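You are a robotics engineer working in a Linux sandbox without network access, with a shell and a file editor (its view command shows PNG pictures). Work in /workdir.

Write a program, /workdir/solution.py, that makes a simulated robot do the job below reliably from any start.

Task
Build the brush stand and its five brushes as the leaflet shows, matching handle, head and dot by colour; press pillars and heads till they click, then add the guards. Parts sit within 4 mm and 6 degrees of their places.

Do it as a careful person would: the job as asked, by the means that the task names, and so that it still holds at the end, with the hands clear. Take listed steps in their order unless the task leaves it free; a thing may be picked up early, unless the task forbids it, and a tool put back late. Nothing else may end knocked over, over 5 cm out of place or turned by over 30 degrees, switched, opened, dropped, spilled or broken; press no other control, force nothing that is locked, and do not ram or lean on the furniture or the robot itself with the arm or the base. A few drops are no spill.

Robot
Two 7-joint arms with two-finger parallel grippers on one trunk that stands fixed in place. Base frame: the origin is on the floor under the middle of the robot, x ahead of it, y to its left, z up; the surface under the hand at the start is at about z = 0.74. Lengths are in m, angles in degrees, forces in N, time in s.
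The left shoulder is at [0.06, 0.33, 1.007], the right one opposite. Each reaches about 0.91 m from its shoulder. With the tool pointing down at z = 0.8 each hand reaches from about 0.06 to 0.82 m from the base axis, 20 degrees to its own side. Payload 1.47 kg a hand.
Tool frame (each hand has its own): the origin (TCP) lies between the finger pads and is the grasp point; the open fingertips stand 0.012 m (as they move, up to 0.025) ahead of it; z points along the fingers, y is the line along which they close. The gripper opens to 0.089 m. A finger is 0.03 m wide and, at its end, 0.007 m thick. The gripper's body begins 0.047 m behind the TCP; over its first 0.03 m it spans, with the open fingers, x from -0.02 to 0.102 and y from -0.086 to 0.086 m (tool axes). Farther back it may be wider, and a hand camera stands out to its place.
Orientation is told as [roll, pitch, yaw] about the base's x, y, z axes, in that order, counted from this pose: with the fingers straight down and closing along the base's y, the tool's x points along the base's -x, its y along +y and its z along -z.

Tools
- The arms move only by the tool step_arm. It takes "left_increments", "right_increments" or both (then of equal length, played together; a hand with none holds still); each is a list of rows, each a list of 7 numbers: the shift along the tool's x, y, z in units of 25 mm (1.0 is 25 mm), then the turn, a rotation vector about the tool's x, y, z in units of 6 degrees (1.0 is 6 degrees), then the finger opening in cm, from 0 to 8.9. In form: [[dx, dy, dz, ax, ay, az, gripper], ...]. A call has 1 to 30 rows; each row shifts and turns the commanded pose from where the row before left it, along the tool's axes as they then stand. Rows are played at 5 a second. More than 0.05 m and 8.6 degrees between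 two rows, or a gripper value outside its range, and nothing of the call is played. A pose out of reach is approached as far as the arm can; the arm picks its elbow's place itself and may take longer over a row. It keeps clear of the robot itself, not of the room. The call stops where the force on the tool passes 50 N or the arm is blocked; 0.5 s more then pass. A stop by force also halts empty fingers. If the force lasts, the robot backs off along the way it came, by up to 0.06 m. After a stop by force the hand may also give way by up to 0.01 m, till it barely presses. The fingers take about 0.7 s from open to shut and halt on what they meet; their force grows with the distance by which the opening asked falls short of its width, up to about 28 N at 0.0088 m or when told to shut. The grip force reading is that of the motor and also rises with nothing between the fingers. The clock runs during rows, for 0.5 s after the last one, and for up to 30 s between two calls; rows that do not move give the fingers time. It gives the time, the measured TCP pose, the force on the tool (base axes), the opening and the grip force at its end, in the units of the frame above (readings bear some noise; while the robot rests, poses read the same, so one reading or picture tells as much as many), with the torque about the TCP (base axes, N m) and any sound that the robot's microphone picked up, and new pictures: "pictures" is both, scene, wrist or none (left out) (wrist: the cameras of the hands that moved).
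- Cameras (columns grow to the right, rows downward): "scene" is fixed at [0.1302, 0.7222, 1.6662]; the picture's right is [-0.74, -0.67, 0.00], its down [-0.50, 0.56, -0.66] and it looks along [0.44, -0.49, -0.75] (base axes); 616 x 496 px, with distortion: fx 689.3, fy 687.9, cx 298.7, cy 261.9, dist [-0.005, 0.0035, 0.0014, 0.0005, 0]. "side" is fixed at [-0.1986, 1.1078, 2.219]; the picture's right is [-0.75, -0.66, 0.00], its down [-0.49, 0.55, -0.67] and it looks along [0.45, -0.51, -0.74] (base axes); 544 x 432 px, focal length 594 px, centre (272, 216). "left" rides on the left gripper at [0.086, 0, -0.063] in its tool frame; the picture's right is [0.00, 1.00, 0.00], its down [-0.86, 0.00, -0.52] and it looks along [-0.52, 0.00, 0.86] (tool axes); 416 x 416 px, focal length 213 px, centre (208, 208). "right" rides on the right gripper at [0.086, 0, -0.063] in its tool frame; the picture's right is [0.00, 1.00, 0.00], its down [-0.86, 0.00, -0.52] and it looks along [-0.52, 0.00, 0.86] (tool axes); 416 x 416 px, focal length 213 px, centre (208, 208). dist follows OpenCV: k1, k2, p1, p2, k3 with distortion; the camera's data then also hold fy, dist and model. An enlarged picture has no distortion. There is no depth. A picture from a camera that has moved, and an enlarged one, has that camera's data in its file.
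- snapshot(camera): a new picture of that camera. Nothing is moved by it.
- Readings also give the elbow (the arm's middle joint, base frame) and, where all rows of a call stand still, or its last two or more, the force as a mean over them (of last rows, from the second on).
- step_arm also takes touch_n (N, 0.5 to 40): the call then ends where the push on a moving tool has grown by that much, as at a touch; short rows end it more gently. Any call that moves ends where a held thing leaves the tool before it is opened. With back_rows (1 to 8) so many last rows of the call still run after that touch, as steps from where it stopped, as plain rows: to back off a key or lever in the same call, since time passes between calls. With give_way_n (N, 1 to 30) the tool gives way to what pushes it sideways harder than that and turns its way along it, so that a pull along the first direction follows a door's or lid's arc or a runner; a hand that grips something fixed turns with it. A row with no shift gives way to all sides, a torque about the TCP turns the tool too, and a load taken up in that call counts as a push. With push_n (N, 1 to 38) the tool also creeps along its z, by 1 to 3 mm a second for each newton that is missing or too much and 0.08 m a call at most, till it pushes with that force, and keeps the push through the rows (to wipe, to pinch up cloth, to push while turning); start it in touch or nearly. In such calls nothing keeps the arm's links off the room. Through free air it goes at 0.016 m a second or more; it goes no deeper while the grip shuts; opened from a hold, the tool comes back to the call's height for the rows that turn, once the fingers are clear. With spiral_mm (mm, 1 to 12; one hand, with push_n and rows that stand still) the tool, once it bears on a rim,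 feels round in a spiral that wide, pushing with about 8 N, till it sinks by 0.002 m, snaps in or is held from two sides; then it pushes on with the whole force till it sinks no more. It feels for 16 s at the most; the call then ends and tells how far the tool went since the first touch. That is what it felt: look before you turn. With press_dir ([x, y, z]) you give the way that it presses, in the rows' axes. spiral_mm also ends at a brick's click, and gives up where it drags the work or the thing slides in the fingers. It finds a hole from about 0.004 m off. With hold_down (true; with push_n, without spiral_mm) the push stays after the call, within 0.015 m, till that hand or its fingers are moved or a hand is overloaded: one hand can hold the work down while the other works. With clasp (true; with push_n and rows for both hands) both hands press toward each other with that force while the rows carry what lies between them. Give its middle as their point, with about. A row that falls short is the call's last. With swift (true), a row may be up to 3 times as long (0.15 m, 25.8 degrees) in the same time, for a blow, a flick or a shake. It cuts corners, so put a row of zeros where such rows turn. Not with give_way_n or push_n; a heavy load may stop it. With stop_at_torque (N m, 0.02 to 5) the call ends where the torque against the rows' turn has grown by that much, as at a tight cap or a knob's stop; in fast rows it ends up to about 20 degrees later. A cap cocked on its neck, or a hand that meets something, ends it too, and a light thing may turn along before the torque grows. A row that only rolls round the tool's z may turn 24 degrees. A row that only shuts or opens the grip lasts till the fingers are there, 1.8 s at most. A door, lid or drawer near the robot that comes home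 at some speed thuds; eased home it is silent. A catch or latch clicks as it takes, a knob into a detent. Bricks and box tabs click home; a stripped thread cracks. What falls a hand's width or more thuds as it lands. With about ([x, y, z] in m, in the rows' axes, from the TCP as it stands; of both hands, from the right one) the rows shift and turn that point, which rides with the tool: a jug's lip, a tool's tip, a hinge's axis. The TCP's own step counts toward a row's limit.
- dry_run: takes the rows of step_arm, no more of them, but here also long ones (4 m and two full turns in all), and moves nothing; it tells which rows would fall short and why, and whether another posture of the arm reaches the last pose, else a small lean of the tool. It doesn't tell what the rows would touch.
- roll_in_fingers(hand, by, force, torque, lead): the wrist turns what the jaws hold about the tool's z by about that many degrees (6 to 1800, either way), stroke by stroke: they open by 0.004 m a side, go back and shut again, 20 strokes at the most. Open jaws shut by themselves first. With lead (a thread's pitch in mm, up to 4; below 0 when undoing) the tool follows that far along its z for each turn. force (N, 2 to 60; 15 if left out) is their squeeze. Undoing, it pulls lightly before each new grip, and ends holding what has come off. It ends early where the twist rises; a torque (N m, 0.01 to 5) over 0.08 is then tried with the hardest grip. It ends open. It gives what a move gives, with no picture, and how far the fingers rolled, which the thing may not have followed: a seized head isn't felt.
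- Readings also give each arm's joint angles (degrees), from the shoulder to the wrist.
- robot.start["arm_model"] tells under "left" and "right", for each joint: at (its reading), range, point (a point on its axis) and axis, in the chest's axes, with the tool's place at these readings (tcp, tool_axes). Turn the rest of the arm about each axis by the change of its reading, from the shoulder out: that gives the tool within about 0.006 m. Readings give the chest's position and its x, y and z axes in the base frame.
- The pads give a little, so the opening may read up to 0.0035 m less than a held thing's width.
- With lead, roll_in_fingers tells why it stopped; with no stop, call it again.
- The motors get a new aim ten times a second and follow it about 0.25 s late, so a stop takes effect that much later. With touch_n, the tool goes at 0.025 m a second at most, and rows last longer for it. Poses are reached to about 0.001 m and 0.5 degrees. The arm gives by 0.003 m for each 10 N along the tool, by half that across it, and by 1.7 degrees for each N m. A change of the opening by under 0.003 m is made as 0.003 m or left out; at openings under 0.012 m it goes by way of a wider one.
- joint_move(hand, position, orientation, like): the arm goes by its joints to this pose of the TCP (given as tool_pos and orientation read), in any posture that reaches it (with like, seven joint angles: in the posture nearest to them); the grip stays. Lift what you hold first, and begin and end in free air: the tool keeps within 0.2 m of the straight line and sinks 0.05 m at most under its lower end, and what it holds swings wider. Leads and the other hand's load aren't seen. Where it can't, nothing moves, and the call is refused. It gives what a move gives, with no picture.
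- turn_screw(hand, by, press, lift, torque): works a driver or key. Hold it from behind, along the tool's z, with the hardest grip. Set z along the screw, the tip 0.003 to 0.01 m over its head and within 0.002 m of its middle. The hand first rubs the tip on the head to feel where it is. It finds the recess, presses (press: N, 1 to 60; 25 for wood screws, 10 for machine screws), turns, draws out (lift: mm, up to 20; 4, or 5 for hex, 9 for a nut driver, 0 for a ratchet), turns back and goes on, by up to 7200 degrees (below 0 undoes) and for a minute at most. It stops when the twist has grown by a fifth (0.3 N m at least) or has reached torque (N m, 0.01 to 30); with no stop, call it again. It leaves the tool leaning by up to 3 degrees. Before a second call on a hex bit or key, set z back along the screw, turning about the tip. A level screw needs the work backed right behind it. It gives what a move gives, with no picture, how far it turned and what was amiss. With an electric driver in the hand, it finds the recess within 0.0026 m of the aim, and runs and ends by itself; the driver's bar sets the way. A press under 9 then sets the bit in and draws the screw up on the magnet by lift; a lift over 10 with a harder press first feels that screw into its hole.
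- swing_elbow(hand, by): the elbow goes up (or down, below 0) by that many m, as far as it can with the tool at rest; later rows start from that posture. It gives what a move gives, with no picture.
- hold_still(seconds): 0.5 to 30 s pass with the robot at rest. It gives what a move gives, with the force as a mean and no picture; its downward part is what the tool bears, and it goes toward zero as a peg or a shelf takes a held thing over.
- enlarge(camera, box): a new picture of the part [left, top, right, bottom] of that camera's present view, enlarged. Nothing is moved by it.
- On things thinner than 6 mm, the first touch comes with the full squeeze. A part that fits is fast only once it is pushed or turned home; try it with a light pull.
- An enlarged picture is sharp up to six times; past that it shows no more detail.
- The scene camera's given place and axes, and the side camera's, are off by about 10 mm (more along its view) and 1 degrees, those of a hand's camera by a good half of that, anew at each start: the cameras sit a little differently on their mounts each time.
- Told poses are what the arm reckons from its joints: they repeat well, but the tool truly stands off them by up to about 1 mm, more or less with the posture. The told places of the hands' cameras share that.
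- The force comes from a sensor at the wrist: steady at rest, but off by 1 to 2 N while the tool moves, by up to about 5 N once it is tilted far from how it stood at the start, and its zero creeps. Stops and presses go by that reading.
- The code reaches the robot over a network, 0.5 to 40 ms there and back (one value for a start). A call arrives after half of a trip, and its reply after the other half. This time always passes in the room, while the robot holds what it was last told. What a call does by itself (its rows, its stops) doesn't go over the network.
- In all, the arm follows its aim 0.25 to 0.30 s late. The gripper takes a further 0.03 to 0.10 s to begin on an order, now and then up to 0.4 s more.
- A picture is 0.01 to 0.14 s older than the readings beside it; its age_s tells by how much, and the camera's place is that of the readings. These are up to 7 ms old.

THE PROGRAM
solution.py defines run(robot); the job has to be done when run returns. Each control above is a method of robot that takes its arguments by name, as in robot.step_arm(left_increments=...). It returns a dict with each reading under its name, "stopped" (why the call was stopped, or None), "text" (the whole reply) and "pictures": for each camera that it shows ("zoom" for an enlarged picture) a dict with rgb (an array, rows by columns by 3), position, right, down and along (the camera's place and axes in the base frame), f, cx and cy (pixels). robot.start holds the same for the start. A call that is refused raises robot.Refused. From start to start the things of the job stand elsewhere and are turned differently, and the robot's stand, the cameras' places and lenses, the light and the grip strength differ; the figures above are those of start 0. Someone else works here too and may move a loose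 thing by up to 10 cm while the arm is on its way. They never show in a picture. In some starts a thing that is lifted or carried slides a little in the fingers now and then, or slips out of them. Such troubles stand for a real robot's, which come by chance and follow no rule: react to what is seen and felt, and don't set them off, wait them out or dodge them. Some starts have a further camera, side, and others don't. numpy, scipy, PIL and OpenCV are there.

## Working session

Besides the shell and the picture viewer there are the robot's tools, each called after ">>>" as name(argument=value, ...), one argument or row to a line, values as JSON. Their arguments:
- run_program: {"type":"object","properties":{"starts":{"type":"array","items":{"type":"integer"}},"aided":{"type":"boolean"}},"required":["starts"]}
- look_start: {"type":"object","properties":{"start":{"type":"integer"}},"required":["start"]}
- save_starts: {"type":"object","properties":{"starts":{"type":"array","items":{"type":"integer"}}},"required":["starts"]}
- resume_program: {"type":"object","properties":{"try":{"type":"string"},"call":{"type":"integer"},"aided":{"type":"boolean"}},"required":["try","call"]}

Start 0 reads:
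time_s: 0.0
left_tool_pos: [0.2591, 0.6774, 0.9892]
left_orientation: [0.0, 0.1, 0.0]
left_wrist_force: [0.0, 0.0, 0.0]
left_moment: [0.0, 0.0, 0.0]
left_grip_width: 0.0887
left_gripper_force: 0.1
left_joint angles: [-56.8, -14.1, -3.1, 128.0, -0.9, 66.1, 120.6]
left_elbow: [0.0459, 0.3149, 1.3041]
right_tool_pos: [0.4566, -0.0779, 1.0309]
right_orientation: [0.1, -0.1, 0.1]
right_wrist_force: [0.0, 0.0, 0.0]
right_moment: [0.0, 0.0, 0.0]
right_grip_width: 0.0887
right_gripper_force: 0.0
right_joint angles: [27.1, -1.9, 5.3, 108.5, 0.2, 73.2, -147.8]
right_elbow: [0.0959, -0.306, 1.3019]
chest position: [0.0002, 0.0, 1.0071]
chest axes: [[1.0, 0.0004, 0.0], [-0.0004, 1.0, 0.0], [0.0, 0.0, 1.0]]
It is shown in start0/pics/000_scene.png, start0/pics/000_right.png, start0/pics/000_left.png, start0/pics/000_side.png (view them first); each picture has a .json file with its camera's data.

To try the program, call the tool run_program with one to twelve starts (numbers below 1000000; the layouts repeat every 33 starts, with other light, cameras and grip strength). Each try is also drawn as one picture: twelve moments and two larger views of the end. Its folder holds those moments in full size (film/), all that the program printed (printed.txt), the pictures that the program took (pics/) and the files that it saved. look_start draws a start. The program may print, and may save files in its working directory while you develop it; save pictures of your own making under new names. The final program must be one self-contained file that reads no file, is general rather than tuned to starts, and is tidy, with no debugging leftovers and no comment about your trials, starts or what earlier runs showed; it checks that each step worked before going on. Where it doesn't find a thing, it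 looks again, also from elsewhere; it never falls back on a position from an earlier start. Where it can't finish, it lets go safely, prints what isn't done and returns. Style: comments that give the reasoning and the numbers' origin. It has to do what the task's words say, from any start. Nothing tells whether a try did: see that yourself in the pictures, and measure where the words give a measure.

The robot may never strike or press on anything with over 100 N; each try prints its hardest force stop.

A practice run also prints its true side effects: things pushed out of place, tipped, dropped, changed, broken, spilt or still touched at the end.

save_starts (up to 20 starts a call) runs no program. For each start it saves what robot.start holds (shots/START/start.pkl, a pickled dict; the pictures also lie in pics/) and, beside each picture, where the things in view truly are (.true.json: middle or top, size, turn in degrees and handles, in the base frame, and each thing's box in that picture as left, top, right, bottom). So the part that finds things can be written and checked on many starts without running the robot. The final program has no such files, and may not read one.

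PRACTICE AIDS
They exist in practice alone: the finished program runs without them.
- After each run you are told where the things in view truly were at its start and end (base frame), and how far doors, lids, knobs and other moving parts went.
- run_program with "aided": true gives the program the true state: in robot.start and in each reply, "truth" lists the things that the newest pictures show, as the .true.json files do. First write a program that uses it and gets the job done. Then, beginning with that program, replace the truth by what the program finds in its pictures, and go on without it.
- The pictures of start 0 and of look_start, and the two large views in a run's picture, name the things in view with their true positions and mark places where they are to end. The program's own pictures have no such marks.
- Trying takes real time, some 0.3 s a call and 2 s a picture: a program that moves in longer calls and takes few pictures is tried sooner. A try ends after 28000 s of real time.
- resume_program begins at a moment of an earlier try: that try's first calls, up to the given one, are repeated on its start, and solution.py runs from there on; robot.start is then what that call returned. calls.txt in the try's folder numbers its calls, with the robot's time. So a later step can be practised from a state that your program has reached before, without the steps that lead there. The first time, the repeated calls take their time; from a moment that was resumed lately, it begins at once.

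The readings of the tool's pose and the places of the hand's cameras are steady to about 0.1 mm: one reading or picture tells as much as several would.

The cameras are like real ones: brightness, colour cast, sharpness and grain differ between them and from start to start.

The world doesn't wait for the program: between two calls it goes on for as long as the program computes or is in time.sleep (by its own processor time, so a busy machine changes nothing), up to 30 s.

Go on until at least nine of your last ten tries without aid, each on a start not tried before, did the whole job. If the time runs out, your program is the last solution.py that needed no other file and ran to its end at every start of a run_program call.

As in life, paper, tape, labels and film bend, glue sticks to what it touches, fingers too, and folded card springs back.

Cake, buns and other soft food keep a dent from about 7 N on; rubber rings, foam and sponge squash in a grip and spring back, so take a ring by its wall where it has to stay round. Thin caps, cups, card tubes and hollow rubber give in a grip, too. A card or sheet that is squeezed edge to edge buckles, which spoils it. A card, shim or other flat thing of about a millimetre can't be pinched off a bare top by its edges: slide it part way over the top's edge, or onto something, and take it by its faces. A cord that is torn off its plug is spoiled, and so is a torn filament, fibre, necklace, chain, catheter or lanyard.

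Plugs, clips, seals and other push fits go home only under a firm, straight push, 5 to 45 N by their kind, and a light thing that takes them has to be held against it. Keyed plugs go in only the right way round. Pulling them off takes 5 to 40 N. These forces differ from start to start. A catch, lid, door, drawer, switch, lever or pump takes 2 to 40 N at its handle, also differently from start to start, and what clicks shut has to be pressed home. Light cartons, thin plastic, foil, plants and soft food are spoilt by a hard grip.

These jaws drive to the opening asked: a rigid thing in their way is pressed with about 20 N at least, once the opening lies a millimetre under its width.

```bash
cd /workdir; ls -laR . | head -50; cat start0/pics/*.json; nproc; free -g; python3 -V
```

```text
.:
total 16
drwxr-xr-x  4 agent agent 4096 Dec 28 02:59 .
drwxr-xr-x 22 root  root  4096 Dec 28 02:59 ..
drwxr-xr-x  2 agent agent 4096 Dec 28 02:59 pics
drwxr-xr-x  3 agent agent 4096 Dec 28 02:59 start0

./pics:
total 8
drwxr-xr-x 2 agent agent 4096 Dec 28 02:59 .
drwxr-xr-x 4 agent agent 4096 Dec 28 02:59 ..

./start0:
total 12
drwxr-xr-x 3 agent agent 4096 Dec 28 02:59 .
drwxr-xr-x 4 agent agent 4096 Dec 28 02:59 ..
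drwxr-xr-x 2 agent agent 4096 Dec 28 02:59 pics

./start0/pics:
total 1256
drwxr-xr-x 2 agent agent   4096 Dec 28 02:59 .
drwxr-xr-x 3 agent agent   4096 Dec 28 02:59 ..
-rw-r--r-- 1 agent agent    194 Jan  1  1970 000_left.json
-rw-r--r-- 1 agent agent 234335 Jan  1  1970 000_left.png
-rw-r--r-- 1 agent agent    196 Jan  1  1970 000_right.json
-rw-r--r-- 1 agent agent 269911 Jan  1  1970 000_right.png
-rw-r--r-- 1 agent agent    273 Jan  1  1970 000_scene.json
-rw-r--r-- 1 agent agent 416632 Jan  1  1970 000_scene.png
-rw-r--r-- 1 agent agent    196 Jan  1  1970 000_side.json
-rw-r--r-- 1 agent agent 331848 Jan  1  1970 000_side.png
{"position": [0.1733, 0.677, 1.0523], "right": [0.0003, 1.0, 0.0011], "down": [0.8558, -0.0008, 0.5173], "along": [0.5173, 0.0008, -0.8558], "f": 213.3, "cx": 208.0, "cy": 208.0, "age_s": 0.097}{"position": [0.3701, -0.0777, 1.0947], "right": [-0.0011, 1.0, 0.002], "down": [0.8537, -0.0001, 0.5206], "along": [0.5206, 0.0022, -0.8537], "f": 213.3, "cx": 208.0, "cy": 208.0, "age_s": 0.092}{"position": [0.1302, 0.7222, 1.6662], "right": [-0.744, -0.6682, 0.0], "down": [-0.4993, 0.556, -0.6645], "along": [0.444, -0.4944, -0.7473], "f": 689.3, "cx": 298.7, "cy": 261.9, "fy": 687.9, "dist": [-0.005, 0.0035, 0.0014, 0.0005, 0], "model": "radial", "age_s": 0.086}{"position": [-0.1986, 1.1078, 2.219], "right": [-0.7506, -0.6607, 0.0], "down": [-0.4876, 0.554, -0.6748], "along": [0.4458, -0.5065, -0.738], "f": 593.5, "cx": 272.0, "cy": 216.0, "age_s": 0.09}2
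               total        used        free      shared  buff/cache   available
Mem:               3           0           3           0           0           3
Swap:              0           0           0
Python 3.13.15
```

View /workdir/start0/pics/000_scene.png

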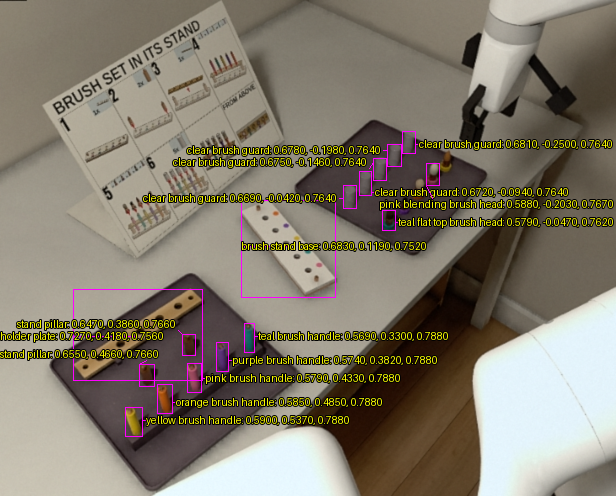

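View /workdir/start0/pics/000_right.png

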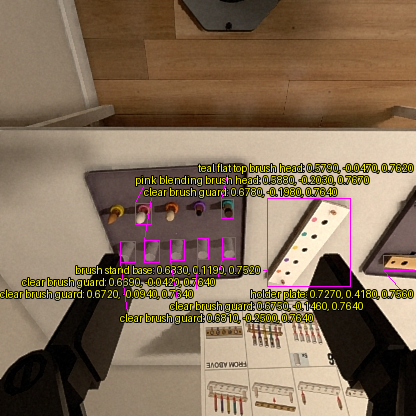

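View /workdir/start0/pics/000_left.png

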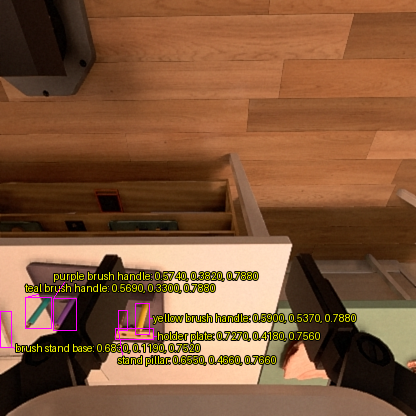

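View /workdir/start0/pics/000_side.png

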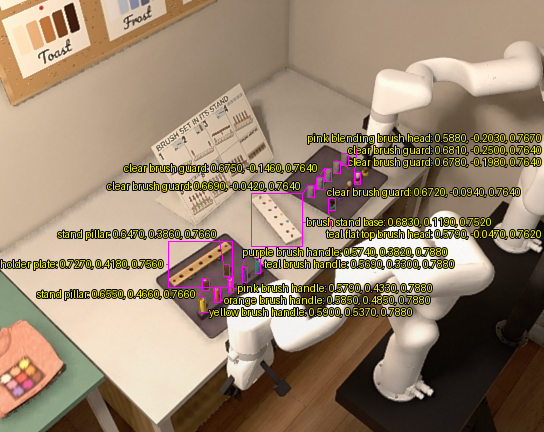

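>>> save_starts(
  starts=[0,1,2,3,4,5,6,7,8,9,10,11],
)

```text
shots/0: start.pkl, pics/000_scene.true.json, pics/000_right.true.json, pics/000_left.true.json, pics/000_side.true.json
shots/1: start.pkl, pics/000_scene.true.json, pics/000_right.true.json, pics/000_left.true.json, pics/000_side.true.json
shots/2: start.pkl, pics/000_scene.true.json, pics/000_right.true.json, pics/000_left.true.json, pics/000_side.true.json
shots/3: start.pkl, pics/000_scene.true.json, pics/000_right.true.json, pics/000_left.true.json, pics/000_side.true.json
shots/4: start.pkl, pics/000_scene.true.json, pics/000_right.true.json, pics/000_left.true.json, pics/000_side.true.json
shots/5: start.pkl, pics/000_scene.true.json, pics/000_right.true.json, pics/000_left.true.json, pics/000_side.true.json
shots/6: start.pkl, pics/000_scene.true.json, pics/000_right.true.json, pics/000_left.true.json, pics/000_side.true.json
shots/7: start.pkl, pics/000_scene.true.json, pics/000_right.true.json, pics/000_left.true.json, pics/000_side.true.json
shots/8: start.pkl, pics/000_scene.true.json, pics/000_right.true.json, pics/000_left.true.json, pics/000_side.true.json
shots/9: start.pkl, pics/000_scene.true.json, pics/000_right.true.json, pics/000_left.true.json, pics/000_side.true.json
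shots/10: start.pkl, pics/000_scene.true.json, pics/000_right.true.json, pics/000_left.true.json, pics/000_side.true.json
shots/11: start.pkl, pics/000_scene.true.json, pics/000_right.true.json, pics/000_left.true.json, pics/000_side.true.json
```

>>> look_start(
  start=1,
)

```text
time_s: 0.0
left_tool_pos: [0.4513, 0.3021, 0.992]
left_orientation: [0.0, 0.0, -0.1]
left_wrist_force: [0.0, 0.0, 0.0]
left_moment: [0.0, 0.0, 0.0]
left_grip_width: 0.0888
left_gripper_force: 0.0
left_joint angles: [68.4, -29.9, -54.6, 127.8, -25.2, 72.3, -154.2]
left_elbow: [0.056, 0.457, 1.2762]
right_tool_pos: [0.4606, -0.0454, 1.015]
right_orientation: [0.0, 0.0, 0.0]
right_wrist_force: [0.0, 0.0, 0.0]
right_moment: [0.0, 0.0, 0.0]
right_grip_width: 0.0888
right_gripper_force: 0.0
right_joint angles: [30.5, 2.7, 5.0, 105.9, -0.2, 71.5, -144.4]
right_elbow: [0.114, -0.2931, 1.2969]
chest position: [-0.0, 0.0001, 1.0069]
chest axes: [[1.0, 0.0, 0.0], [0.0, 1.0, 0.0], [0.0, 0.0, 1.0]]
pictures: runs/002_start1/pics/000_scene.png, runs/002_start1/pics/000_right.png, runs/002_start1/pics/000_left.png, runs/002_start1/pics/000_side.png
```

```bash
cd /workdir; ls shots/0/pics; cat shots/0/pics/000_scene.true.json; echo; python3 -c "
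import pickle
d=pickle.load(open('shots/0/start.pkl','rb'))
for k,v in d.items():
    if k=='pictures':
        for c,p in v.items(): print(c,{kk:(vv if kk!='rgb' else vv.shape) for kk,vv in p.items()})
    else: print(repr(k),v)
"; pip list 2>/dev/null
```

```text
000_left.json
000_left.png
000_left.true.json
000_right.json
000_right.png
000_right.true.json
000_scene.json
000_scene.png
000_scene.true.json
000_side.json
000_side.png
000_side.true.json
{"time_s": 0.0, "things": [{"name": "brush stand base", "centre": [0.683, 0.119, 0.752], "size": [0.226, 0.06, 0.025], "yaw": -17.0, "tilt": 0, "foot_top_z": [0.74, 0.765], "box": [241, 200, 335, 297]}, {"name": "holder plate", "centre": [0.727, 0.418, 0.756], "size": [0.222, 0.032, 0.006], "yaw": -96.0, "tilt": 0, "foot_top_z": [0.753, 0.759], "box": [73, 289, 202, 380]}, {"name": "pink brush handle", "centre": [0.579, 0.433, 0.788], "size": [0.013, 0.013, 0.088], "yaw": -96.0, "tilt": 0, "foot_top_z": [0.744, 0.832], "box": [187, 363, 201, 392]}, {"name": "clear brush guard", "centre": [0.669, -0.042, 0.764], "size": [0.022, 0.022, 0.041], "yaw": -87.0, "tilt": 0, "foot_top_z": [0.744, 0.785], "box": [343, 185, 356, 208]}, {"name": "teal brush handle", "centre": [0.569, 0.33, 0.788], "size": [0.013, 0.013, 0.088], "yaw": -96.0, "tilt": 0, "foot_top_z": [0.744, 0.832], "box": [244, 323, 254, 352]}, {"name": "clear brush guard", "centre": [0.672, -0.094, 0.764], "size": [0.022, 0.022, 0.041], "yaw": -87.0, "tilt": 0, "foot_top_z": [0.744, 0.785], "box": [359, 171, 371, 195]}, {"name": "yellow brush handle", "centre": [0.59, 0.537, 0.788], "size": [0.013, 0.013, 0.088], "yaw": -96.0, "tilt": 0, "foot_top_z": [0.744, 0.832], "box": [125, 407, 142, 436]}, {"name": "clear brush guard", "centre": [0.675, -0.146, 0.764], "size":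 [0.022, 0.022, 0.041], "yaw": -87.0, "tilt": 0, "foot_top_z": [0.744, 0.785], "box": [373, 158, 386, 180]}, {"name": "purple brush handle", "centre": [0.574, 0.382, 0.788], "size": [0.013, 0.013, 0.088], "yaw": -96.0, "tilt": 0, "foot_top_z": [0.744, 0.832], "box": [216, 342, 228, 371]}, {"name": "clear brush guard", "centre": [0.678, -0.198, 0.764], "size": [0.022, 0.022, 0.041], "yaw": -87.0, "tilt": 0, "foot_top_z": [0.744, 0.785], "box": [387, 144, 401, 166]}, {"name": "orange brush handle", "centre": [0.585, 0.485, 0.788], "size": [0.013, 0.013, 0.088], "yaw": -96.0, "tilt": 0, "foot_top_z": [0.744, 0.832], "box": [157, 384, 172, 413]}, {"name": "clear brush guard", "centre": [0.681, -0.25, 0.764], "size": [0.022, 0.022, 0.041], "yaw": -87.0, "tilt": 0, "foot_top_z": [0.744, 0.785], "box": [402, 131, 415, 153]}, {"name": "stand pillar", "centre": [0.655, 0.466, 0.766], "size": [0.016, 0.016, 0.045], "yaw": -96.0, "tilt": 0, "foot_top_z": [0.744, 0.789], "box": [139, 364, 154, 386]}, {"name": "stand pillar", "centre": [0.647, 0.386, 0.766], "size": [0.016, 0.016, 0.045], "yaw": -96.0, "tilt": 0, "foot_top_z": [0.744, 0.789], "box": [182, 334, 195, 355]}, {"name": "pink blending brush head", "centre": [0.588, -0.203, 0.767], "size": [0.022, 0.022, 0.046], "yaw": -87.0, "tilt": 0, "foot_top_z": [0.744, 0.79], "box": [426, 163, 439, 185]}, {"name": "teal flat top brush head", "centre": [0.579, -0.047, 0.762], "size": [0.022, 0.022, 0.036], "yaw": -87.0, "tilt": 0, "foot_top_z": [0.744, 0.78], "box": [382, 210, 395, 230]}]}
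'stopped' None
'text' time_s: 0.0
left_tool_pos: [0.2591, 0.6774, 0.9892]
left_orientation: [0.0, 0.1, 0.0]
left_wrist_force: [0.0, 0.0, 0.0]
left_moment: [0.0, 0.0, 0.0]
left_grip_width: 0.0887
left_gripper_force: 0.1
left_joint angles: [-56.8, -14.1, -3.1, 128.0, -0.9, 66.1, 120.6]
left_elbow: [0.0459, 0.3149, 1.3041]
right_tool_pos: [0.4566, -0.0779, 1.0309]
right_orientation: [0.1, -0.1, 0.1]
right_wrist_force: [0.0, 0.0, 0.0]
right_moment: [0.0, 0.0, 0.0]
right_grip_width: 0.0887
right_gripper_force: 0.0
right_joint angles: [27.1, -1.9, 5.3, 108.5, 0.2, 73.2, -147.8]
right_elbow: [0.0959, -0.306, 1.3019]
chest position: [0.0002, 0.0, 1.0071]
chest axes: [[1.0, 0.0004, 0.0], [-0.0004, 1.0, 0.0], [0.0, 0.0, 1.0]]
'time_s' 0.0
'left_tool_pos' [0.2591, 0.6774, 0.9892]
'left_orientation' [0.0, 0.1, 0.0]
'left_wrist_force' [0.0, 0.0, 0.0]
'left_moment' [0.0, 0.0, 0.0]
'left_grip_width' 0.0887
'left_gripper_force' 0.1
'left_joint angles' [-56.8, -14.1, -3.1, 128.0, -0.9, 66.1, 120.6]
'left_elbow' [0.0459, 0.3149, 1.3041]
'right_tool_pos' [0.4566, -0.0779, 1.0309]
'right_orientation' [0.1, -0.1, 0.1]
'right_wrist_force' [0.0, 0.0, 0.0]
'right_moment' [0.0, 0.0, 0.0]
'right_grip_width' 0.0887
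'right_gripper_force' 0.0
'right_joint angles' [27.1, -1.9, 5.3, 108.5, 0.2, 73.2, -147.8]
'right_elbow' [0.0959, -0.306, 1.3019]
'chest position' [0.0002, 0.0, 1.0071]
'chest axes' [[1.0, 0.0004, 0.0], [-0.0004, 1.0, 0.0], [0.0, 0.0, 1.0]]
scene {'position': array([0.1302, 0.7222, 1.6662]), 'right': array([-0.744 , -0.6682,  0.    ]), 'down': array([-0.4993,  0.556 , -0.6645]), 'along': array([ 0.444 , -0.4944, -0.7473]), 'f': 689.3, 'cx': 298.7, 'cy': 261.9, 'fy': 687.9, 'dist': array([-0.005 ,  0.0035,  0.0014,  0.0005,  0.    ]), 'model': 'radial', 'age_s': 0.086, 'rgb': (496, 616, 3)}
right {'position': array([ 0.3701, -0.0777,  1.0947]), 'right': array([-0.0011,  1.    ,  0.002 ]), 'down': array([ 8.537e-01, -1.000e-04,  5.206e-01]), 'along': array([ 0.5206,  0.0022, -0.8537]), 'f': 213.3, 'cx': 208.0, 'cy': 208.0, 'age_s': 0.092, 'rgb': (416, 416, 3)}
left {'position': array([0.1733, 0.677 , 1.0523]), 'right': array([3.0e-04, 1.0e+00, 1.1e-03]), 'down': array([ 8.558e-01, -8.000e-04,  5.173e-01]), 'along': array([ 5.173e-01,  8.000e-04, -8.558e-01]), 'f': 213.3, 'cx': 208.0, 'cy': 208.0, 'age_s': 0.097, 'rgb': (416, 416, 3)}
side {'position': array([-0.1986,  1.1078,  2.219 ]), 'right': array([-0.7506, -0.6607,  0.    ]), 'down': array([-0.4876,  0.554 , -0.6748]), 'along': array([ 0.4458, -0.5065, -0.738 ]), 'f': 593.5, 'cx': 272.0, 'cy': 216.0, 'age_s': 0.09, 'rgb': (432, 544, 3)}
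'arm_model' {'left': {'at': [-56.77, -14.05, -3.06, 127.96, -0.89, 66.08, 120.61], 'range': [[-175.0, 175.0], [-116.0, 118.0], [-175.0, 175.0], [-3.0, 181.0], [-175.0, 175.0], [-95.0, 178.0], [-175.0, 175.0]], 'point': [[0.06, 0.33, 0.0], [0.06, 0.33, 0.0], [0.021, 0.2705, 0.2842], [0.0465, 0.3146, 0.297], [0.2209, 0.6117, 0.2289], [0.2209, 0.6117, 0.2289], [0.2595, 0.6771, 0.1319]], 'axis': [[0.0, 0.0, -1.0], [-0.8364, 0.548, 0.0], [0.1331, 0.2031, -0.9701], [-0.8637, 0.5039, -0.013], [-0.4652, -0.7869, 0.4055], [-0.8606, 0.5094, 0.0012], [0.0011, -0.0005, 1.0]], 'slides': [False, False, False, False, False, False, False], 'tcp': [0.2593, 0.6772, -0.0179], 'tool_axes': [[-1.0, 0.0003, 0.0011], [0.0003, 1.0, 0.0005], [-0.0011, 0.0005, -1.0]]}, 'right': {'at': [27.05, -1.88, 5.29, 108.54, 0.16, 73.17, -147.77], 'range': [[-175.0, 175.0], [-116.0, 118.0], [-175.0, 175.0], [-3.0, 181.0], [-175.0, 175.0], [-95.0, 178.0], [-175.0, 175.0]], 'point': [[0.06, -0.33, 0.0], [0.06, -0.33, 0.0], [0.0514, -0.3344, 0.2928], [0.0958, -0.3063, 0.2946], [0.3918, -0.119, 0.2706], [0.3918, -0.119, 0.2706], [0.4563, -0.0782, 0.1738]], 'axis': [[0.0, 0.0, 1.0], [-0.4548, 0.8906, 0.0], [-0.0292, -0.0149, 0.9995], [-0.5349, 0.8449, -0.003], [0.8099, 0.5117, -0.2868], [-0.5342, 0.8453, -0.0003], [0.0025, 0.0012, -1.0]], 'slides': [False, False, False, False, False, False, False], 'tcp': [0.4567, -0.0781, 0.024], 'tool_axes': [[-1.0, -0.0011, -0.0025], [-0.0011, 1.0, 0.0012], [0.0025, 0.0012, -1.0]]}}
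```

```bash
cd /workdir; mkdir -p tmp; python3 -c "
from PIL import Image
ims=[Image.open(f'shots/{i}/pics/000_scene.png') for i in range(12)]
print([i.size for i in ims])
W,H=616,496
for k in range(2):
    m=Image.new('RGB',(W*3,H*2))
    for j in range(6): m.paste(ims[k*6+j],((j%3)*W,(j//3)*H))
    m.save(f'tmp/m{k}.png')
"
```

```text
[(616, 496), (616, 496), (616, 496), (616, 496), (616, 496), (616, 496), (616, 496), (616, 496), (616, 496), (616, 496), (616, 496), (616, 496)]
```

View /workdir/tmp/m0.png

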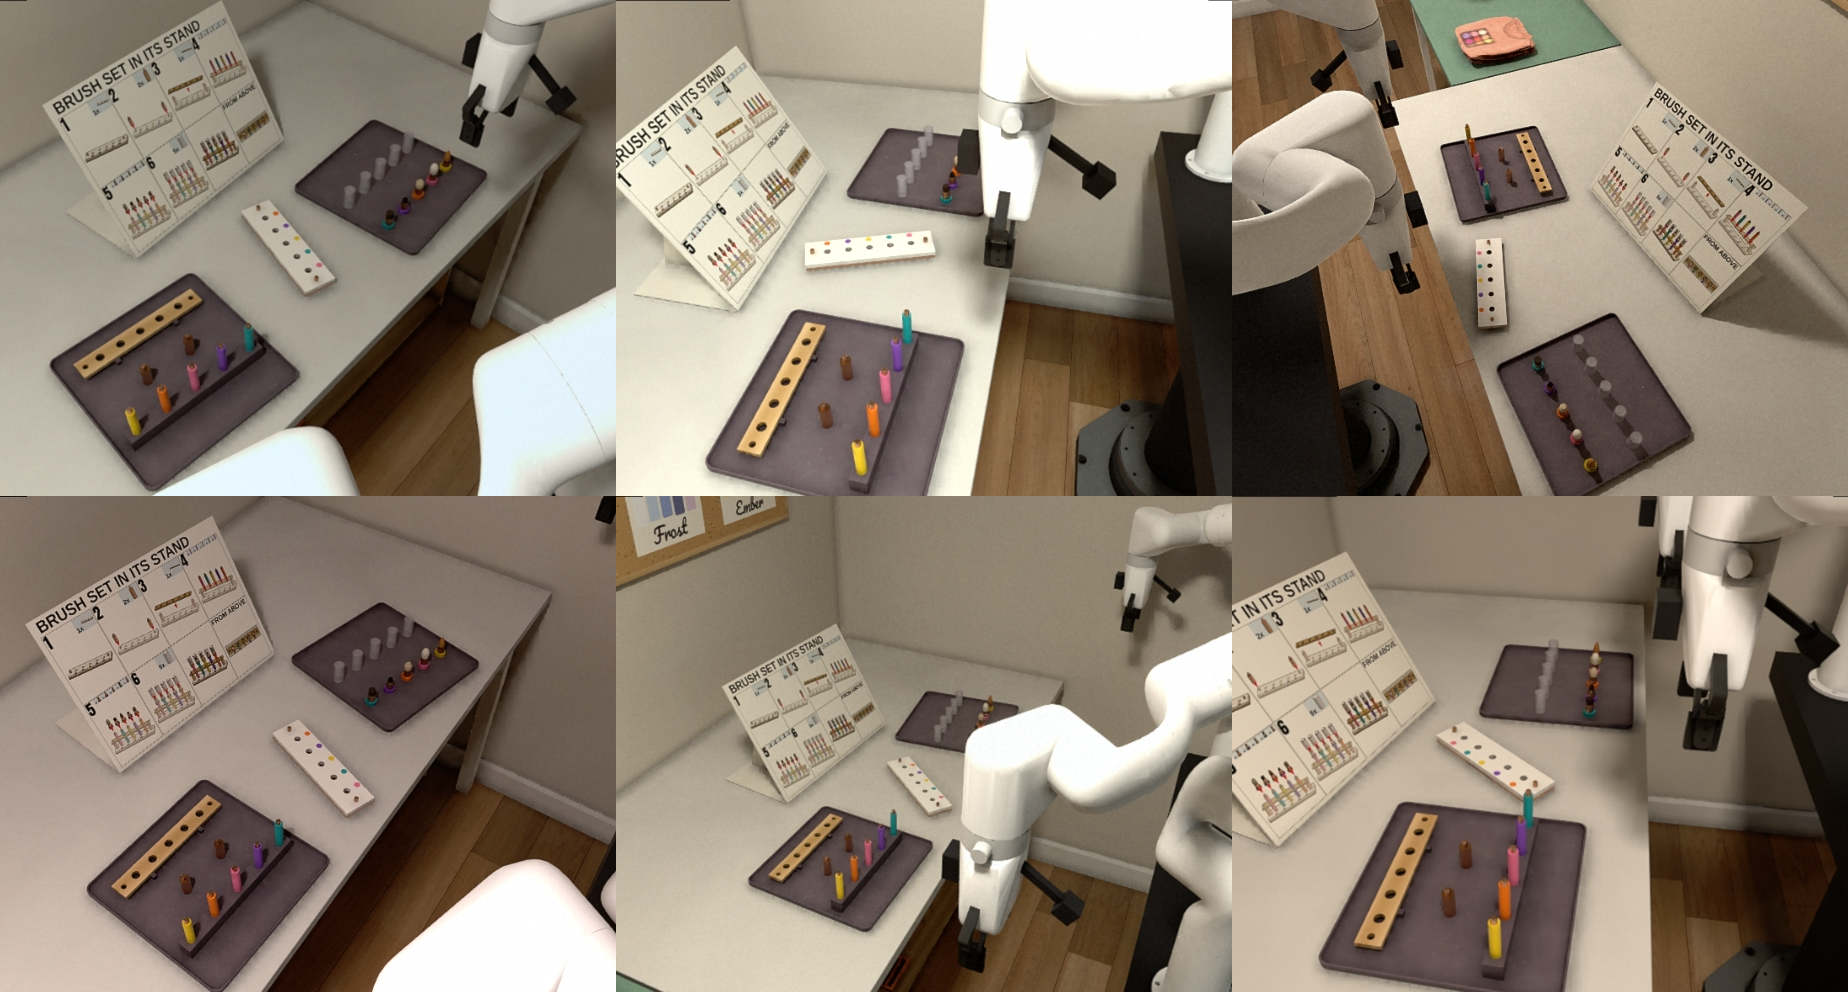

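View /workdir/tmp/m1.png

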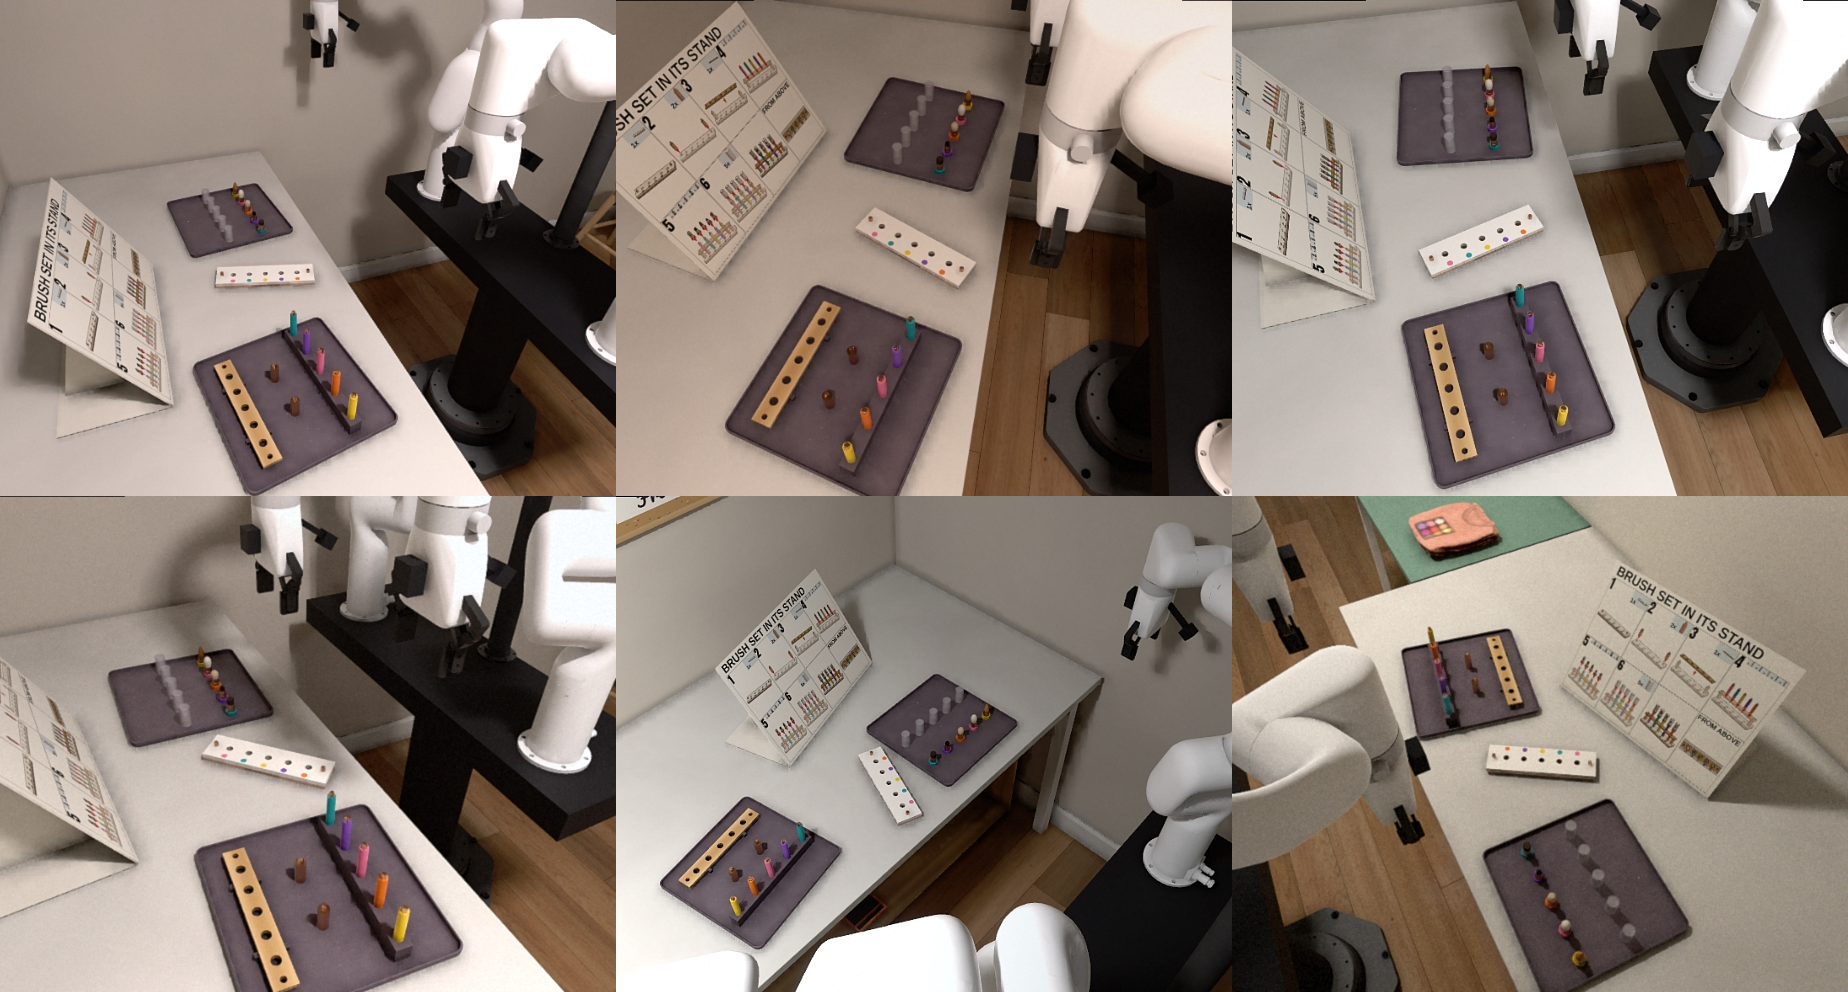

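>>> save_starts(
  starts=[12,13,14,15,16,17,18,19,20,21,22,23,24,25,26,27,28,29,30,31],
)

```text
shots/12: start.pkl, pics/000_scene.true.json, pics/000_right.true.json, pics/000_left.true.json, pics/000_side.true.json
shots/13: start.pkl, pics/000_scene.true.json, pics/000_right.true.json, pics/000_left.true.json, pics/000_side.true.json
shots/14: start.pkl, pics/000_scene.true.json, pics/000_right.true.json, pics/000_left.true.json, pics/000_side.true.json
shots/15: start.pkl, pics/000_scene.true.json, pics/000_right.true.json, pics/000_left.true.json, pics/000_side.true.json
shots/16: start.pkl, pics/000_scene.true.json, pics/000_right.true.json, pics/000_left.true.json, pics/000_side.true.json
shots/17: start.pkl, pics/000_scene.true.json, pics/000_right.true.json, pics/000_left.true.json, pics/000_side.true.json
shots/18: start.pkl, pics/000_scene.true.json, pics/000_right.true.json, pics/000_left.true.json, pics/000_side.true.json
shots/19: start.pkl, pics/000_scene.true.json, pics/000_right.true.json, pics/000_left.true.json, pics/000_side.true.json
shots/20: start.pkl, pics/000_scene.true.json, pics/000_right.true.json, pics/000_left.true.json, pics/000_side.true.json
shots/21: start.pkl, pics/000_scene.true.json, pics/000_right.true.json, pics/000_left.true.json, pics/000_side.true.json
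shots/22: start.pkl, pics/000_scene.true.json, pics/000_right.true.json, pics/000_left.true.json, pics/000_side.true.json
shots/23: start.pkl, pics/000_scene.true.json, pics/000_right.true.json, pics/000_left.true.json, pics/000_side.true.json
shots/24: start.pkl, pics/000_scene.true.json, pics/000_right.true.json, pics/000_left.true.json, pics/000_side.true.json
shots/25: start.pkl, pics/000_scene.true.json, pics/000_right.true.json, pics/000_left.true.json, pics/000_side.true.json
shots/26: start.pkl, pics/000_scene.true.json, pics/000_right.true.json, pics/000_left.true.json, pics/000_side.true.json
shots/27: start.pkl, pics/000_scene.true.json, pics/000_right.true.json, pics/000_left.true.json, pics/000_side.true.json
shots/28: start.pkl, pics/000_scene.true.json, pics/000_right.true.json, pics/000_left.true.json, pics/000_side.true.json
shots/29: start.pkl, pics/000_scene.true.json, pics/000_right.true.json, pics/000_left.true.json, pics/000_side.true.json
shots/30: start.pkl, pics/000_scene.true.json, pics/000_right.true.json, pics/000_left.true.json, pics/000_side.true.json
shots/31: start.pkl, pics/000_scene.true.json, pics/000_right.true.json, pics/000_left.true.json, pics/000_side.true.json
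```

```bash
cd /workdir; cat > solution.py <<'EOF'
import numpy as np
from PIL import Image
def run(robot):
    print(robot.start.get('truth'))
    boxes={'leaf':[30,0,300,270],'l1':[50,70,150,170],'l2':[100,50,200,150],'l3':[150,20,250,120],'l4':[90,160,190,260],'l5':[140,130,240,230],'l6':[190,90,290,190],
      'base':[235,195,340,300],'heads':[370,140,470,240],'guards':[330,120,430,220],'pill':[110,320,210,420],'hand':[180,310,280,410],'plate':[65,275,215,395]}
    for k,b in boxes.items():
        r=robot.enlarge(camera='scene',box=b)
        p=r['pictures']['zoom']
        print(k,{a:(v if a!='rgb' else v.shape) for a,v in p.items()}, r['text'])
        Image.fromarray(p['rgb']).save(f'z_{k}.png')
    r=robot.enlarge(camera='right',box=[200,310,416,416])
    p=r['pictures']['zoom']
    print({a:(v if a!='rgb' else v.shape) for a,v in p.items()}, r['text'])
    r=robot.snapshot(camera='right')
    print(r)
EOF
```

```text
(no output)
```

>>> run_program(
  starts=[0],
  aided=true,
)

```text
start 0: the program ran to its end; ended at 3 s after 15 calls; force stops 0; side effects: none; picture: runs/004_start0/film.png
truly, at the start (base frame, m): brush stand base middle [0.683, 0.119, 0.752], turned -17.0 degrees; holder plate middle [0.727, 0.418, 0.756], turned -96.0 degrees; pink brush handle middle [0.579, 0.433, 0.788], turned -96.0 degrees; clear brush guard middle [0.669, -0.042, 0.764], turned -87.0 degrees; teal brush handle middle [0.569, 0.33, 0.788], turned -96.0 degrees; clear brush guard middle [0.672, -0.094, 0.764], turned -87.0 degrees; yellow brush handle middle [0.59, 0.537, 0.788], turned -96.0 degrees; clear brush guard middle [0.675, -0.146, 0.764], turned -87.0 degrees; purple brush handle middle [0.574, 0.382, 0.788], turned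 -96.0 degrees; clear brush guard middle [0.678, -0.198, 0.764], turned -87.0 degrees; orange brush handle middle [0.585, 0.485, 0.788], turned -96.0 degrees; clear brush guard middle [0.681, -0.25, 0.764], turned -87.0 degrees; stand pillar middle [0.655, 0.466, 0.766], turned -96.0 degrees; stand pillar middle [0.647, 0.386, 0.766], turned -96.0 degrees; pink blending brush head middle [0.588, -0.203, 0.767], turned -87.0 degrees; teal flat top brush head middle [0.579, -0.047, 0.762], turned -87.0 degrees
truly, at the end (base frame, m): brush stand base middle [0.683, 0.119, 0.752], turned -17.0 degrees; holder plate middle [0.727, 0.418, 0.756], turned -96.0 degrees; pink brush handle middle [0.579, 0.433, 0.788], turned -96.0 degrees; clear brush guard middle [0.669, -0.042, 0.764], turned -87.0 degrees; teal brush handle middle [0.569, 0.33, 0.788], turned -96.0 degrees; clear brush guard middle [0.672, -0.094, 0.764], turned -87.0 degrees; yellow brush handle middle [0.59, 0.537, 0.788], turned -96.0 degrees; clear brush guard middle [0.675, -0.146, 0.764], turned -87.0 degrees; purple brush handle middle [0.574, 0.382, 0.788], turned -96.0 degrees; clear brush guard middle [0.678, -0.198, 0.764], turned -87.0 degrees; orange brush handle middle [0.585, 0.485, 0.788], turned -96.0 degrees; clear brush guard middle [0.681, -0.25, 0.764], turned -87.0 degrees; stand pillar middle [0.655, 0.466, 0.766], turned -96.0 degrees; stand pillar middle [0.647, 0.386, 0.766], turned -96.0 degrees; pink blending brush head middle [0.588, -0.203, 0.767], turned -87.0 degrees; teal flat top brush head middle [0.579, -0.047, 0.762], turned -87.0 degrees
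ndle', 'centre': [0.574, 0.382, 0.788], 'size': [0.013, 0.013, 0.088], 'yaw': -96.0, 'tilt': 0, 'foot_top_z': [0.744, 0.832]}, {'name': 'clear brush guard', 'centre': [0.678, -0.198, 0.764], 'size': [0.022, 0.022, 0.041], 'yaw': -87.0, 'tilt': 0, 'foot_top_z': [0.744, 0.785]}, {'name': 'orange brush handle', 'centre': [0.585, 0.485, 0.788], 'size': [0.013, 0.013, 0.088], 'yaw': -96.0, 'tilt': 0, 'foot_top_z': [0.744, 0.832]}, {'name': 'clear brush guard', 'centre': [0.681, -0.25, 0.764], 'size': [0.022, 0.022, 0.041], 'yaw': -87.0, 'tilt': 0, 'foot_top_z': [0.744, 0.785]}, {'name': 'stand pillar', 'centre': [0.655, 0.466, 0.766], 'size': [0.016, 0.016, 0.045], 'yaw': -96.0, 'tilt': 0, 'foot_top_z': [0.744, 0.789]}, {'name': 'stand pillar', 'centre': [0.647, 0.386, 0.766], 'size': [0.016, 0.016, 0.045], 'yaw': -96.0, 'tilt': 0, 'foot_top_z': [0.744, 0.789]}, {'name': 'pink blending brush head', 'centre': [0.588, -0.203, 0.767], 'size': [0.022, 0.022, 0.046], 'yaw': -87.0, 'tilt': 0, 'foot_top_z': [0.744, 0.79]}, {'name': 'teal flat top brush head', 'centre': [0.579, -0.047, 0.762], 'size': [0.022, 0.022, 0.036], 'yaw': -87.0, 'tilt': 0, 'foot_top_z': [0.744, 0.78]}], 'pictures': {'right': {'position': array([ 0.3701, -0.0777,  1.0947]), 'right': array([-0.0012,  1.    ,  0.002 ]), 'down': array([ 8.537e-01, -1.000e-04,  5.206e-01]), 'along': array([ 0.5206,  0.0022, -0.8537]), 'f': 213.3, 'cx': 208.0, 'cy': 208.0, 'age_s': 0.097, 'rgb': array([[[139, 120, 102],
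        [137, 119, 100],
        [138, 122, 103],
        ...,
        [131,  93,  63],
        [138, 101,  69],
        [137,  99,  65]],

       [[137, 120, 100],
        [136, 119,  99],
        [137, 122, 102],
        ...,
        [141, 103,  72],
        [143, 107,  74],
        [143, 108,  73]],

       [[137, 120,  97],
        [138, 120,  99],
        [135, 119,  99],
        ...,
        [141, 104,  71],
        [140, 103,  71],
        [141, 103,  71]],

       ...,

       [[ 11,   6,   2],
        [ 12,   7,   5],
        [ 12,   8,   5],
        ...,
        [ 12,  10,   8],
        [ 12,   9,   6],
        [  7,   4,   2]],

       [[ 18,  11,   8],
        [ 12,   9,   5],
        [ 10,   8,   3],
        ...,
        [ 11,   7,   7],
        [ 10,   8,   4],
        [  6,   2,   0]],

       [[ 21,  18,   9],
        [ 16,  12,   5],
        [ 11,   6,   3],
        ...,
        [ 10,   8,   7],
        [  9,   8,   5],
        [ 10,   5,   5]]], shape=(416, 416, 3), dtype=uint8)}}}
```

```bash
cd /workdir; ls -R runs/004_start0; cut -c1-600 runs/004_start0/printed.txt | sed -n 2,6p; cat runs/004_start0/calls.txt; python3 -c "
from PIL import Image
import glob
for f in sorted(glob.glob('runs/004_start0/**/*.png',recursive=True)): print(f,Image.open(f).size)"
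```

```text
runs/004_start0:
calls.txt
film
film.png
pics
printed.txt
solution.py
z_base.png
z_guards.png
z_hand.png
z_heads.png
z_l1.png
z_l2.png
z_l3.png
z_l4.png
z_l5.png
z_l6.png
z_leaf.png
z_pill.png
z_plate.png

runs/004_start0/film:
00_0s.png
01_0s.png
02_0s.png
03_0s.png
04_0s.png
05_0s.png
06_3s.png
07_3s.png
08_3s.png
09_3s.png
10_3s.png
11_3s.png

runs/004_start0/pics:
000_left.json
000_left.png
000_right.json
000_right.png
000_scene.json
000_scene.png
000_side.json
000_side.png
001_zoom.json
001_zoom.png
002_zoom.json
002_zoom.png
003_zoom.json
003_zoom.png
004_zoom.json
004_zoom.png
005_zoom.json
005_zoom.png
006_zoom.json
006_zoom.png
007_zoom.json
007_zoom.png
008_zoom.json
008_zoom.png
009_zoom.json
009_zoom.png
010_zoom.json
010_zoom.png
011_zoom.json
011_zoom.png
012_zoom.json
012_zoom.png
013_zoom.json
013_zoom.png
014_zoom.json
014_zoom.png
015_right.json
015_right.png
leaf {'position': array([0.1302, 0.7222, 1.6662]), 'right': array([-0.744 , -0.6682,  0.    ]), 'down': array([-0.4993,  0.556 , -0.6645]), 'along': array([ 0.444 , -0.4944, -0.7473]), 'f': 1270.5, 'cx': 555.1, 'cy': 485.5, 'age_s': 0.103, 'rgb': (500, 616, 3)} 1.84 times; it has an f, cx and cy of its own
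l1 {'position': array([0.1302, 0.7222, 1.6662]), 'right': array([-0.744 , -0.6682,  0.    ]), 'down': array([-0.4993,  0.556 , -0.6645]), 'along': array([ 0.444 , -0.4944, -0.7473]), 'f': 3425.1, 'cx': 1297.0, 'cy': 958.6, 'age_s': 0.077, 'rgb': (500, 616, 3)} 4.97 times; it has an f, cx and cy of its own
l2 {'position': array([0.1302, 0.7222, 1.6662]), 'right': array([-0.744 , -0.6682,  0.    ]), 'down': array([-0.4993,  0.556 , -0.6645]), 'along': array([ 0.444 , -0.4944, -0.7473]), 'f': 3427.9, 'cx': 1048.8, 'cy': 1058.8, 'age_s': 0.081, 'rgb': (500, 616, 3)} 4.97 times; it has an f, cx and cy of its own
l3 {'position': array([0.1302, 0.7222, 1.6662]), 'right': array([-0.744 , -0.6682,  0.    ]), 'down': array([-0.4993,  0.556 , -0.6645]), 'along': array([ 0.444 , -0.4944, -0.7473]), 'f': 3427.9, 'cx': 799.8, 'cy': 1208.3, 'age_s': 0.095, 'rgb': (500, 616, 3)} 4.97 times; it has an f, cx and cy of its own
l4 {'position': array([0.1302, 0.7222, 1.6662]), 'right': array([-0.744 , -0.6682,  0.    ]), 'down': array([-0.4993,  0.556 , -0.6645]), 'along': array([ 0.444 , -0.4944, -0.7473]), 'f': 3436.5, 'cx': 1099.9, 'cy': 510.1, 'age_s': 0.079, 'rgb': (500, 616, 3)} 4.99 times; it has an f, cx and cy of its own
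1 0.1 s enlarge
2 0.3 s enlarge
3 0.6 s enlarge
4 0.7 s enlarge
5 1.0 s enlarge
6 1.2 s enlarge
7 1.4 s enlarge
8 1.6 s enlarge
9 1.8 s enlarge
10 2.0 s enlarge
11 2.3 s enlarge
12 2.5 s enlarge
13 2.8 s enlarge
14 3.0 s enlarge
15 3.0 s snapshot
runs/004_start0/film.png (1280, 1000)
runs/004_start0/film/00_0s.png (640, 400)
runs/004_start0/film/01_0s.png (640, 400)
runs/004_start0/film/02_0s.png (640, 400)
runs/004_start0/film/03_0s.png (640, 400)
runs/004_start0/film/04_0s.png (640, 400)
runs/004_start0/film/05_0s.png (640, 400)
runs/004_start0/film/06_3s.png (640, 400)
runs/004_start0/film/07_3s.png (640, 400)
runs/004_start0/film/08_3s.png (640, 400)
runs/004_start0/film/09_3s.png (640, 400)
runs/004_start0/film/10_3s.png (640, 400)
runs/004_start0/film/11_3s.png (640, 400)
runs/004_start0/pics/000_left.png (416, 416)
runs/004_start0/pics/000_right.png (416, 416)
runs/004_start0/pics/000_scene.png (616, 496)
runs/004_start0/pics/000_side.png (544, 432)
runs/004_start0/pics/001_zoom.png (616, 500)
runs/004_start0/pics/002_zoom.png (616, 500)
runs/004_start0/pics/003_zoom.png (616, 500)
runs/004_start0/pics/004_zoom.png (616, 500)
runs/004_start0/pics/005_zoom.png (616, 500)
runs/004_start0/pics/006_zoom.png (616, 500)
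runs/004_start0/pics/007_zoom.png (616, 500)
runs/004_start0/pics/008_zoom.png (616, 500)
runs/004_start0/pics/009_zoom.png (616, 500)
runs/004_start0/pics/010_zoom.png (616, 500)
runs/004_start0/pics/011_zoom.png (616, 500)
runs/004_start0/pics/012_zoom.png (616, 500)
runs/004_start0/pics/013_zoom.png (616, 500)
runs/004_start0/pics/014_zoom.png (416, 416)
runs/004_start0/pics/015_right.png (416, 416)
runs/004_start0/z_base.png (616, 500)
runs/004_start0/z_guards.png (616, 500)
runs/004_start0/z_hand.png (616, 500)
runs/004_start0/z_heads.png (616, 500)
runs/004_start0/z_l1.png (616, 500)
runs/004_start0/z_l2.png (616, 500)
runs/004_start0/z_l3.png (616, 500)
runs/004_start0/z_l4.png (616, 500)
runs/004_start0/z_l5.png (616, 500)
runs/004_start0/z_l6.png (616, 500)
runs/004_start0/z_leaf.png (616, 500)
runs/004_start0/z_pill.png (616, 500)
runs/004_start0/z_plate.png (616, 500)
```

```bash
cd /workdir; cat > mont.py <<'EOF'
import sys
from PIL import Image, ImageDraw
def mont(files,out,cols=3,size=None,label=True):
    ims=[Image.open(f).convert('RGB') if isinstance(f,str) else f for f in files]
    if size: ims=[i.resize((size,int(i.size[1]*size/i.size[0])),Image.LANCZOS) for i in ims]
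    W=max(i.size[0] for i in ims);H=max(i.size[1] for i in ims)
    rows=(len(ims)+cols-1)//cols
    m=Image.new('RGB',(W*cols,H*rows))
    d=ImageDraw.Draw(m)
    for j,i in enumerate(ims):
        m.paste(i,((j%cols)*W,(j//cols)*H))
        if label and isinstance(files[j],str): d.text(((j%cols)*W+3,(j//cols)*H+3),files[j].split('/')[-1],fill=(255,255,0))
    m.save(out)
if __name__=='__main__':
    mont(sys.argv[4:],sys.argv[1],int(sys.argv[2]),int(sys.argv[3]) or None)
EOF
cd runs/004_start0; python3 ../../mont.py ../../tmp/a.png 3 0 z_l1.png z_l2.png z_l3.png z_l4.png z_l5.png z_l6.png; python3 ../../mont.py ../../tmp/b.png 3 0 z_base.png z_heads.png z_guards.png z_pill.png z_hand.png z_plate.png
```

```text
(no output)
```

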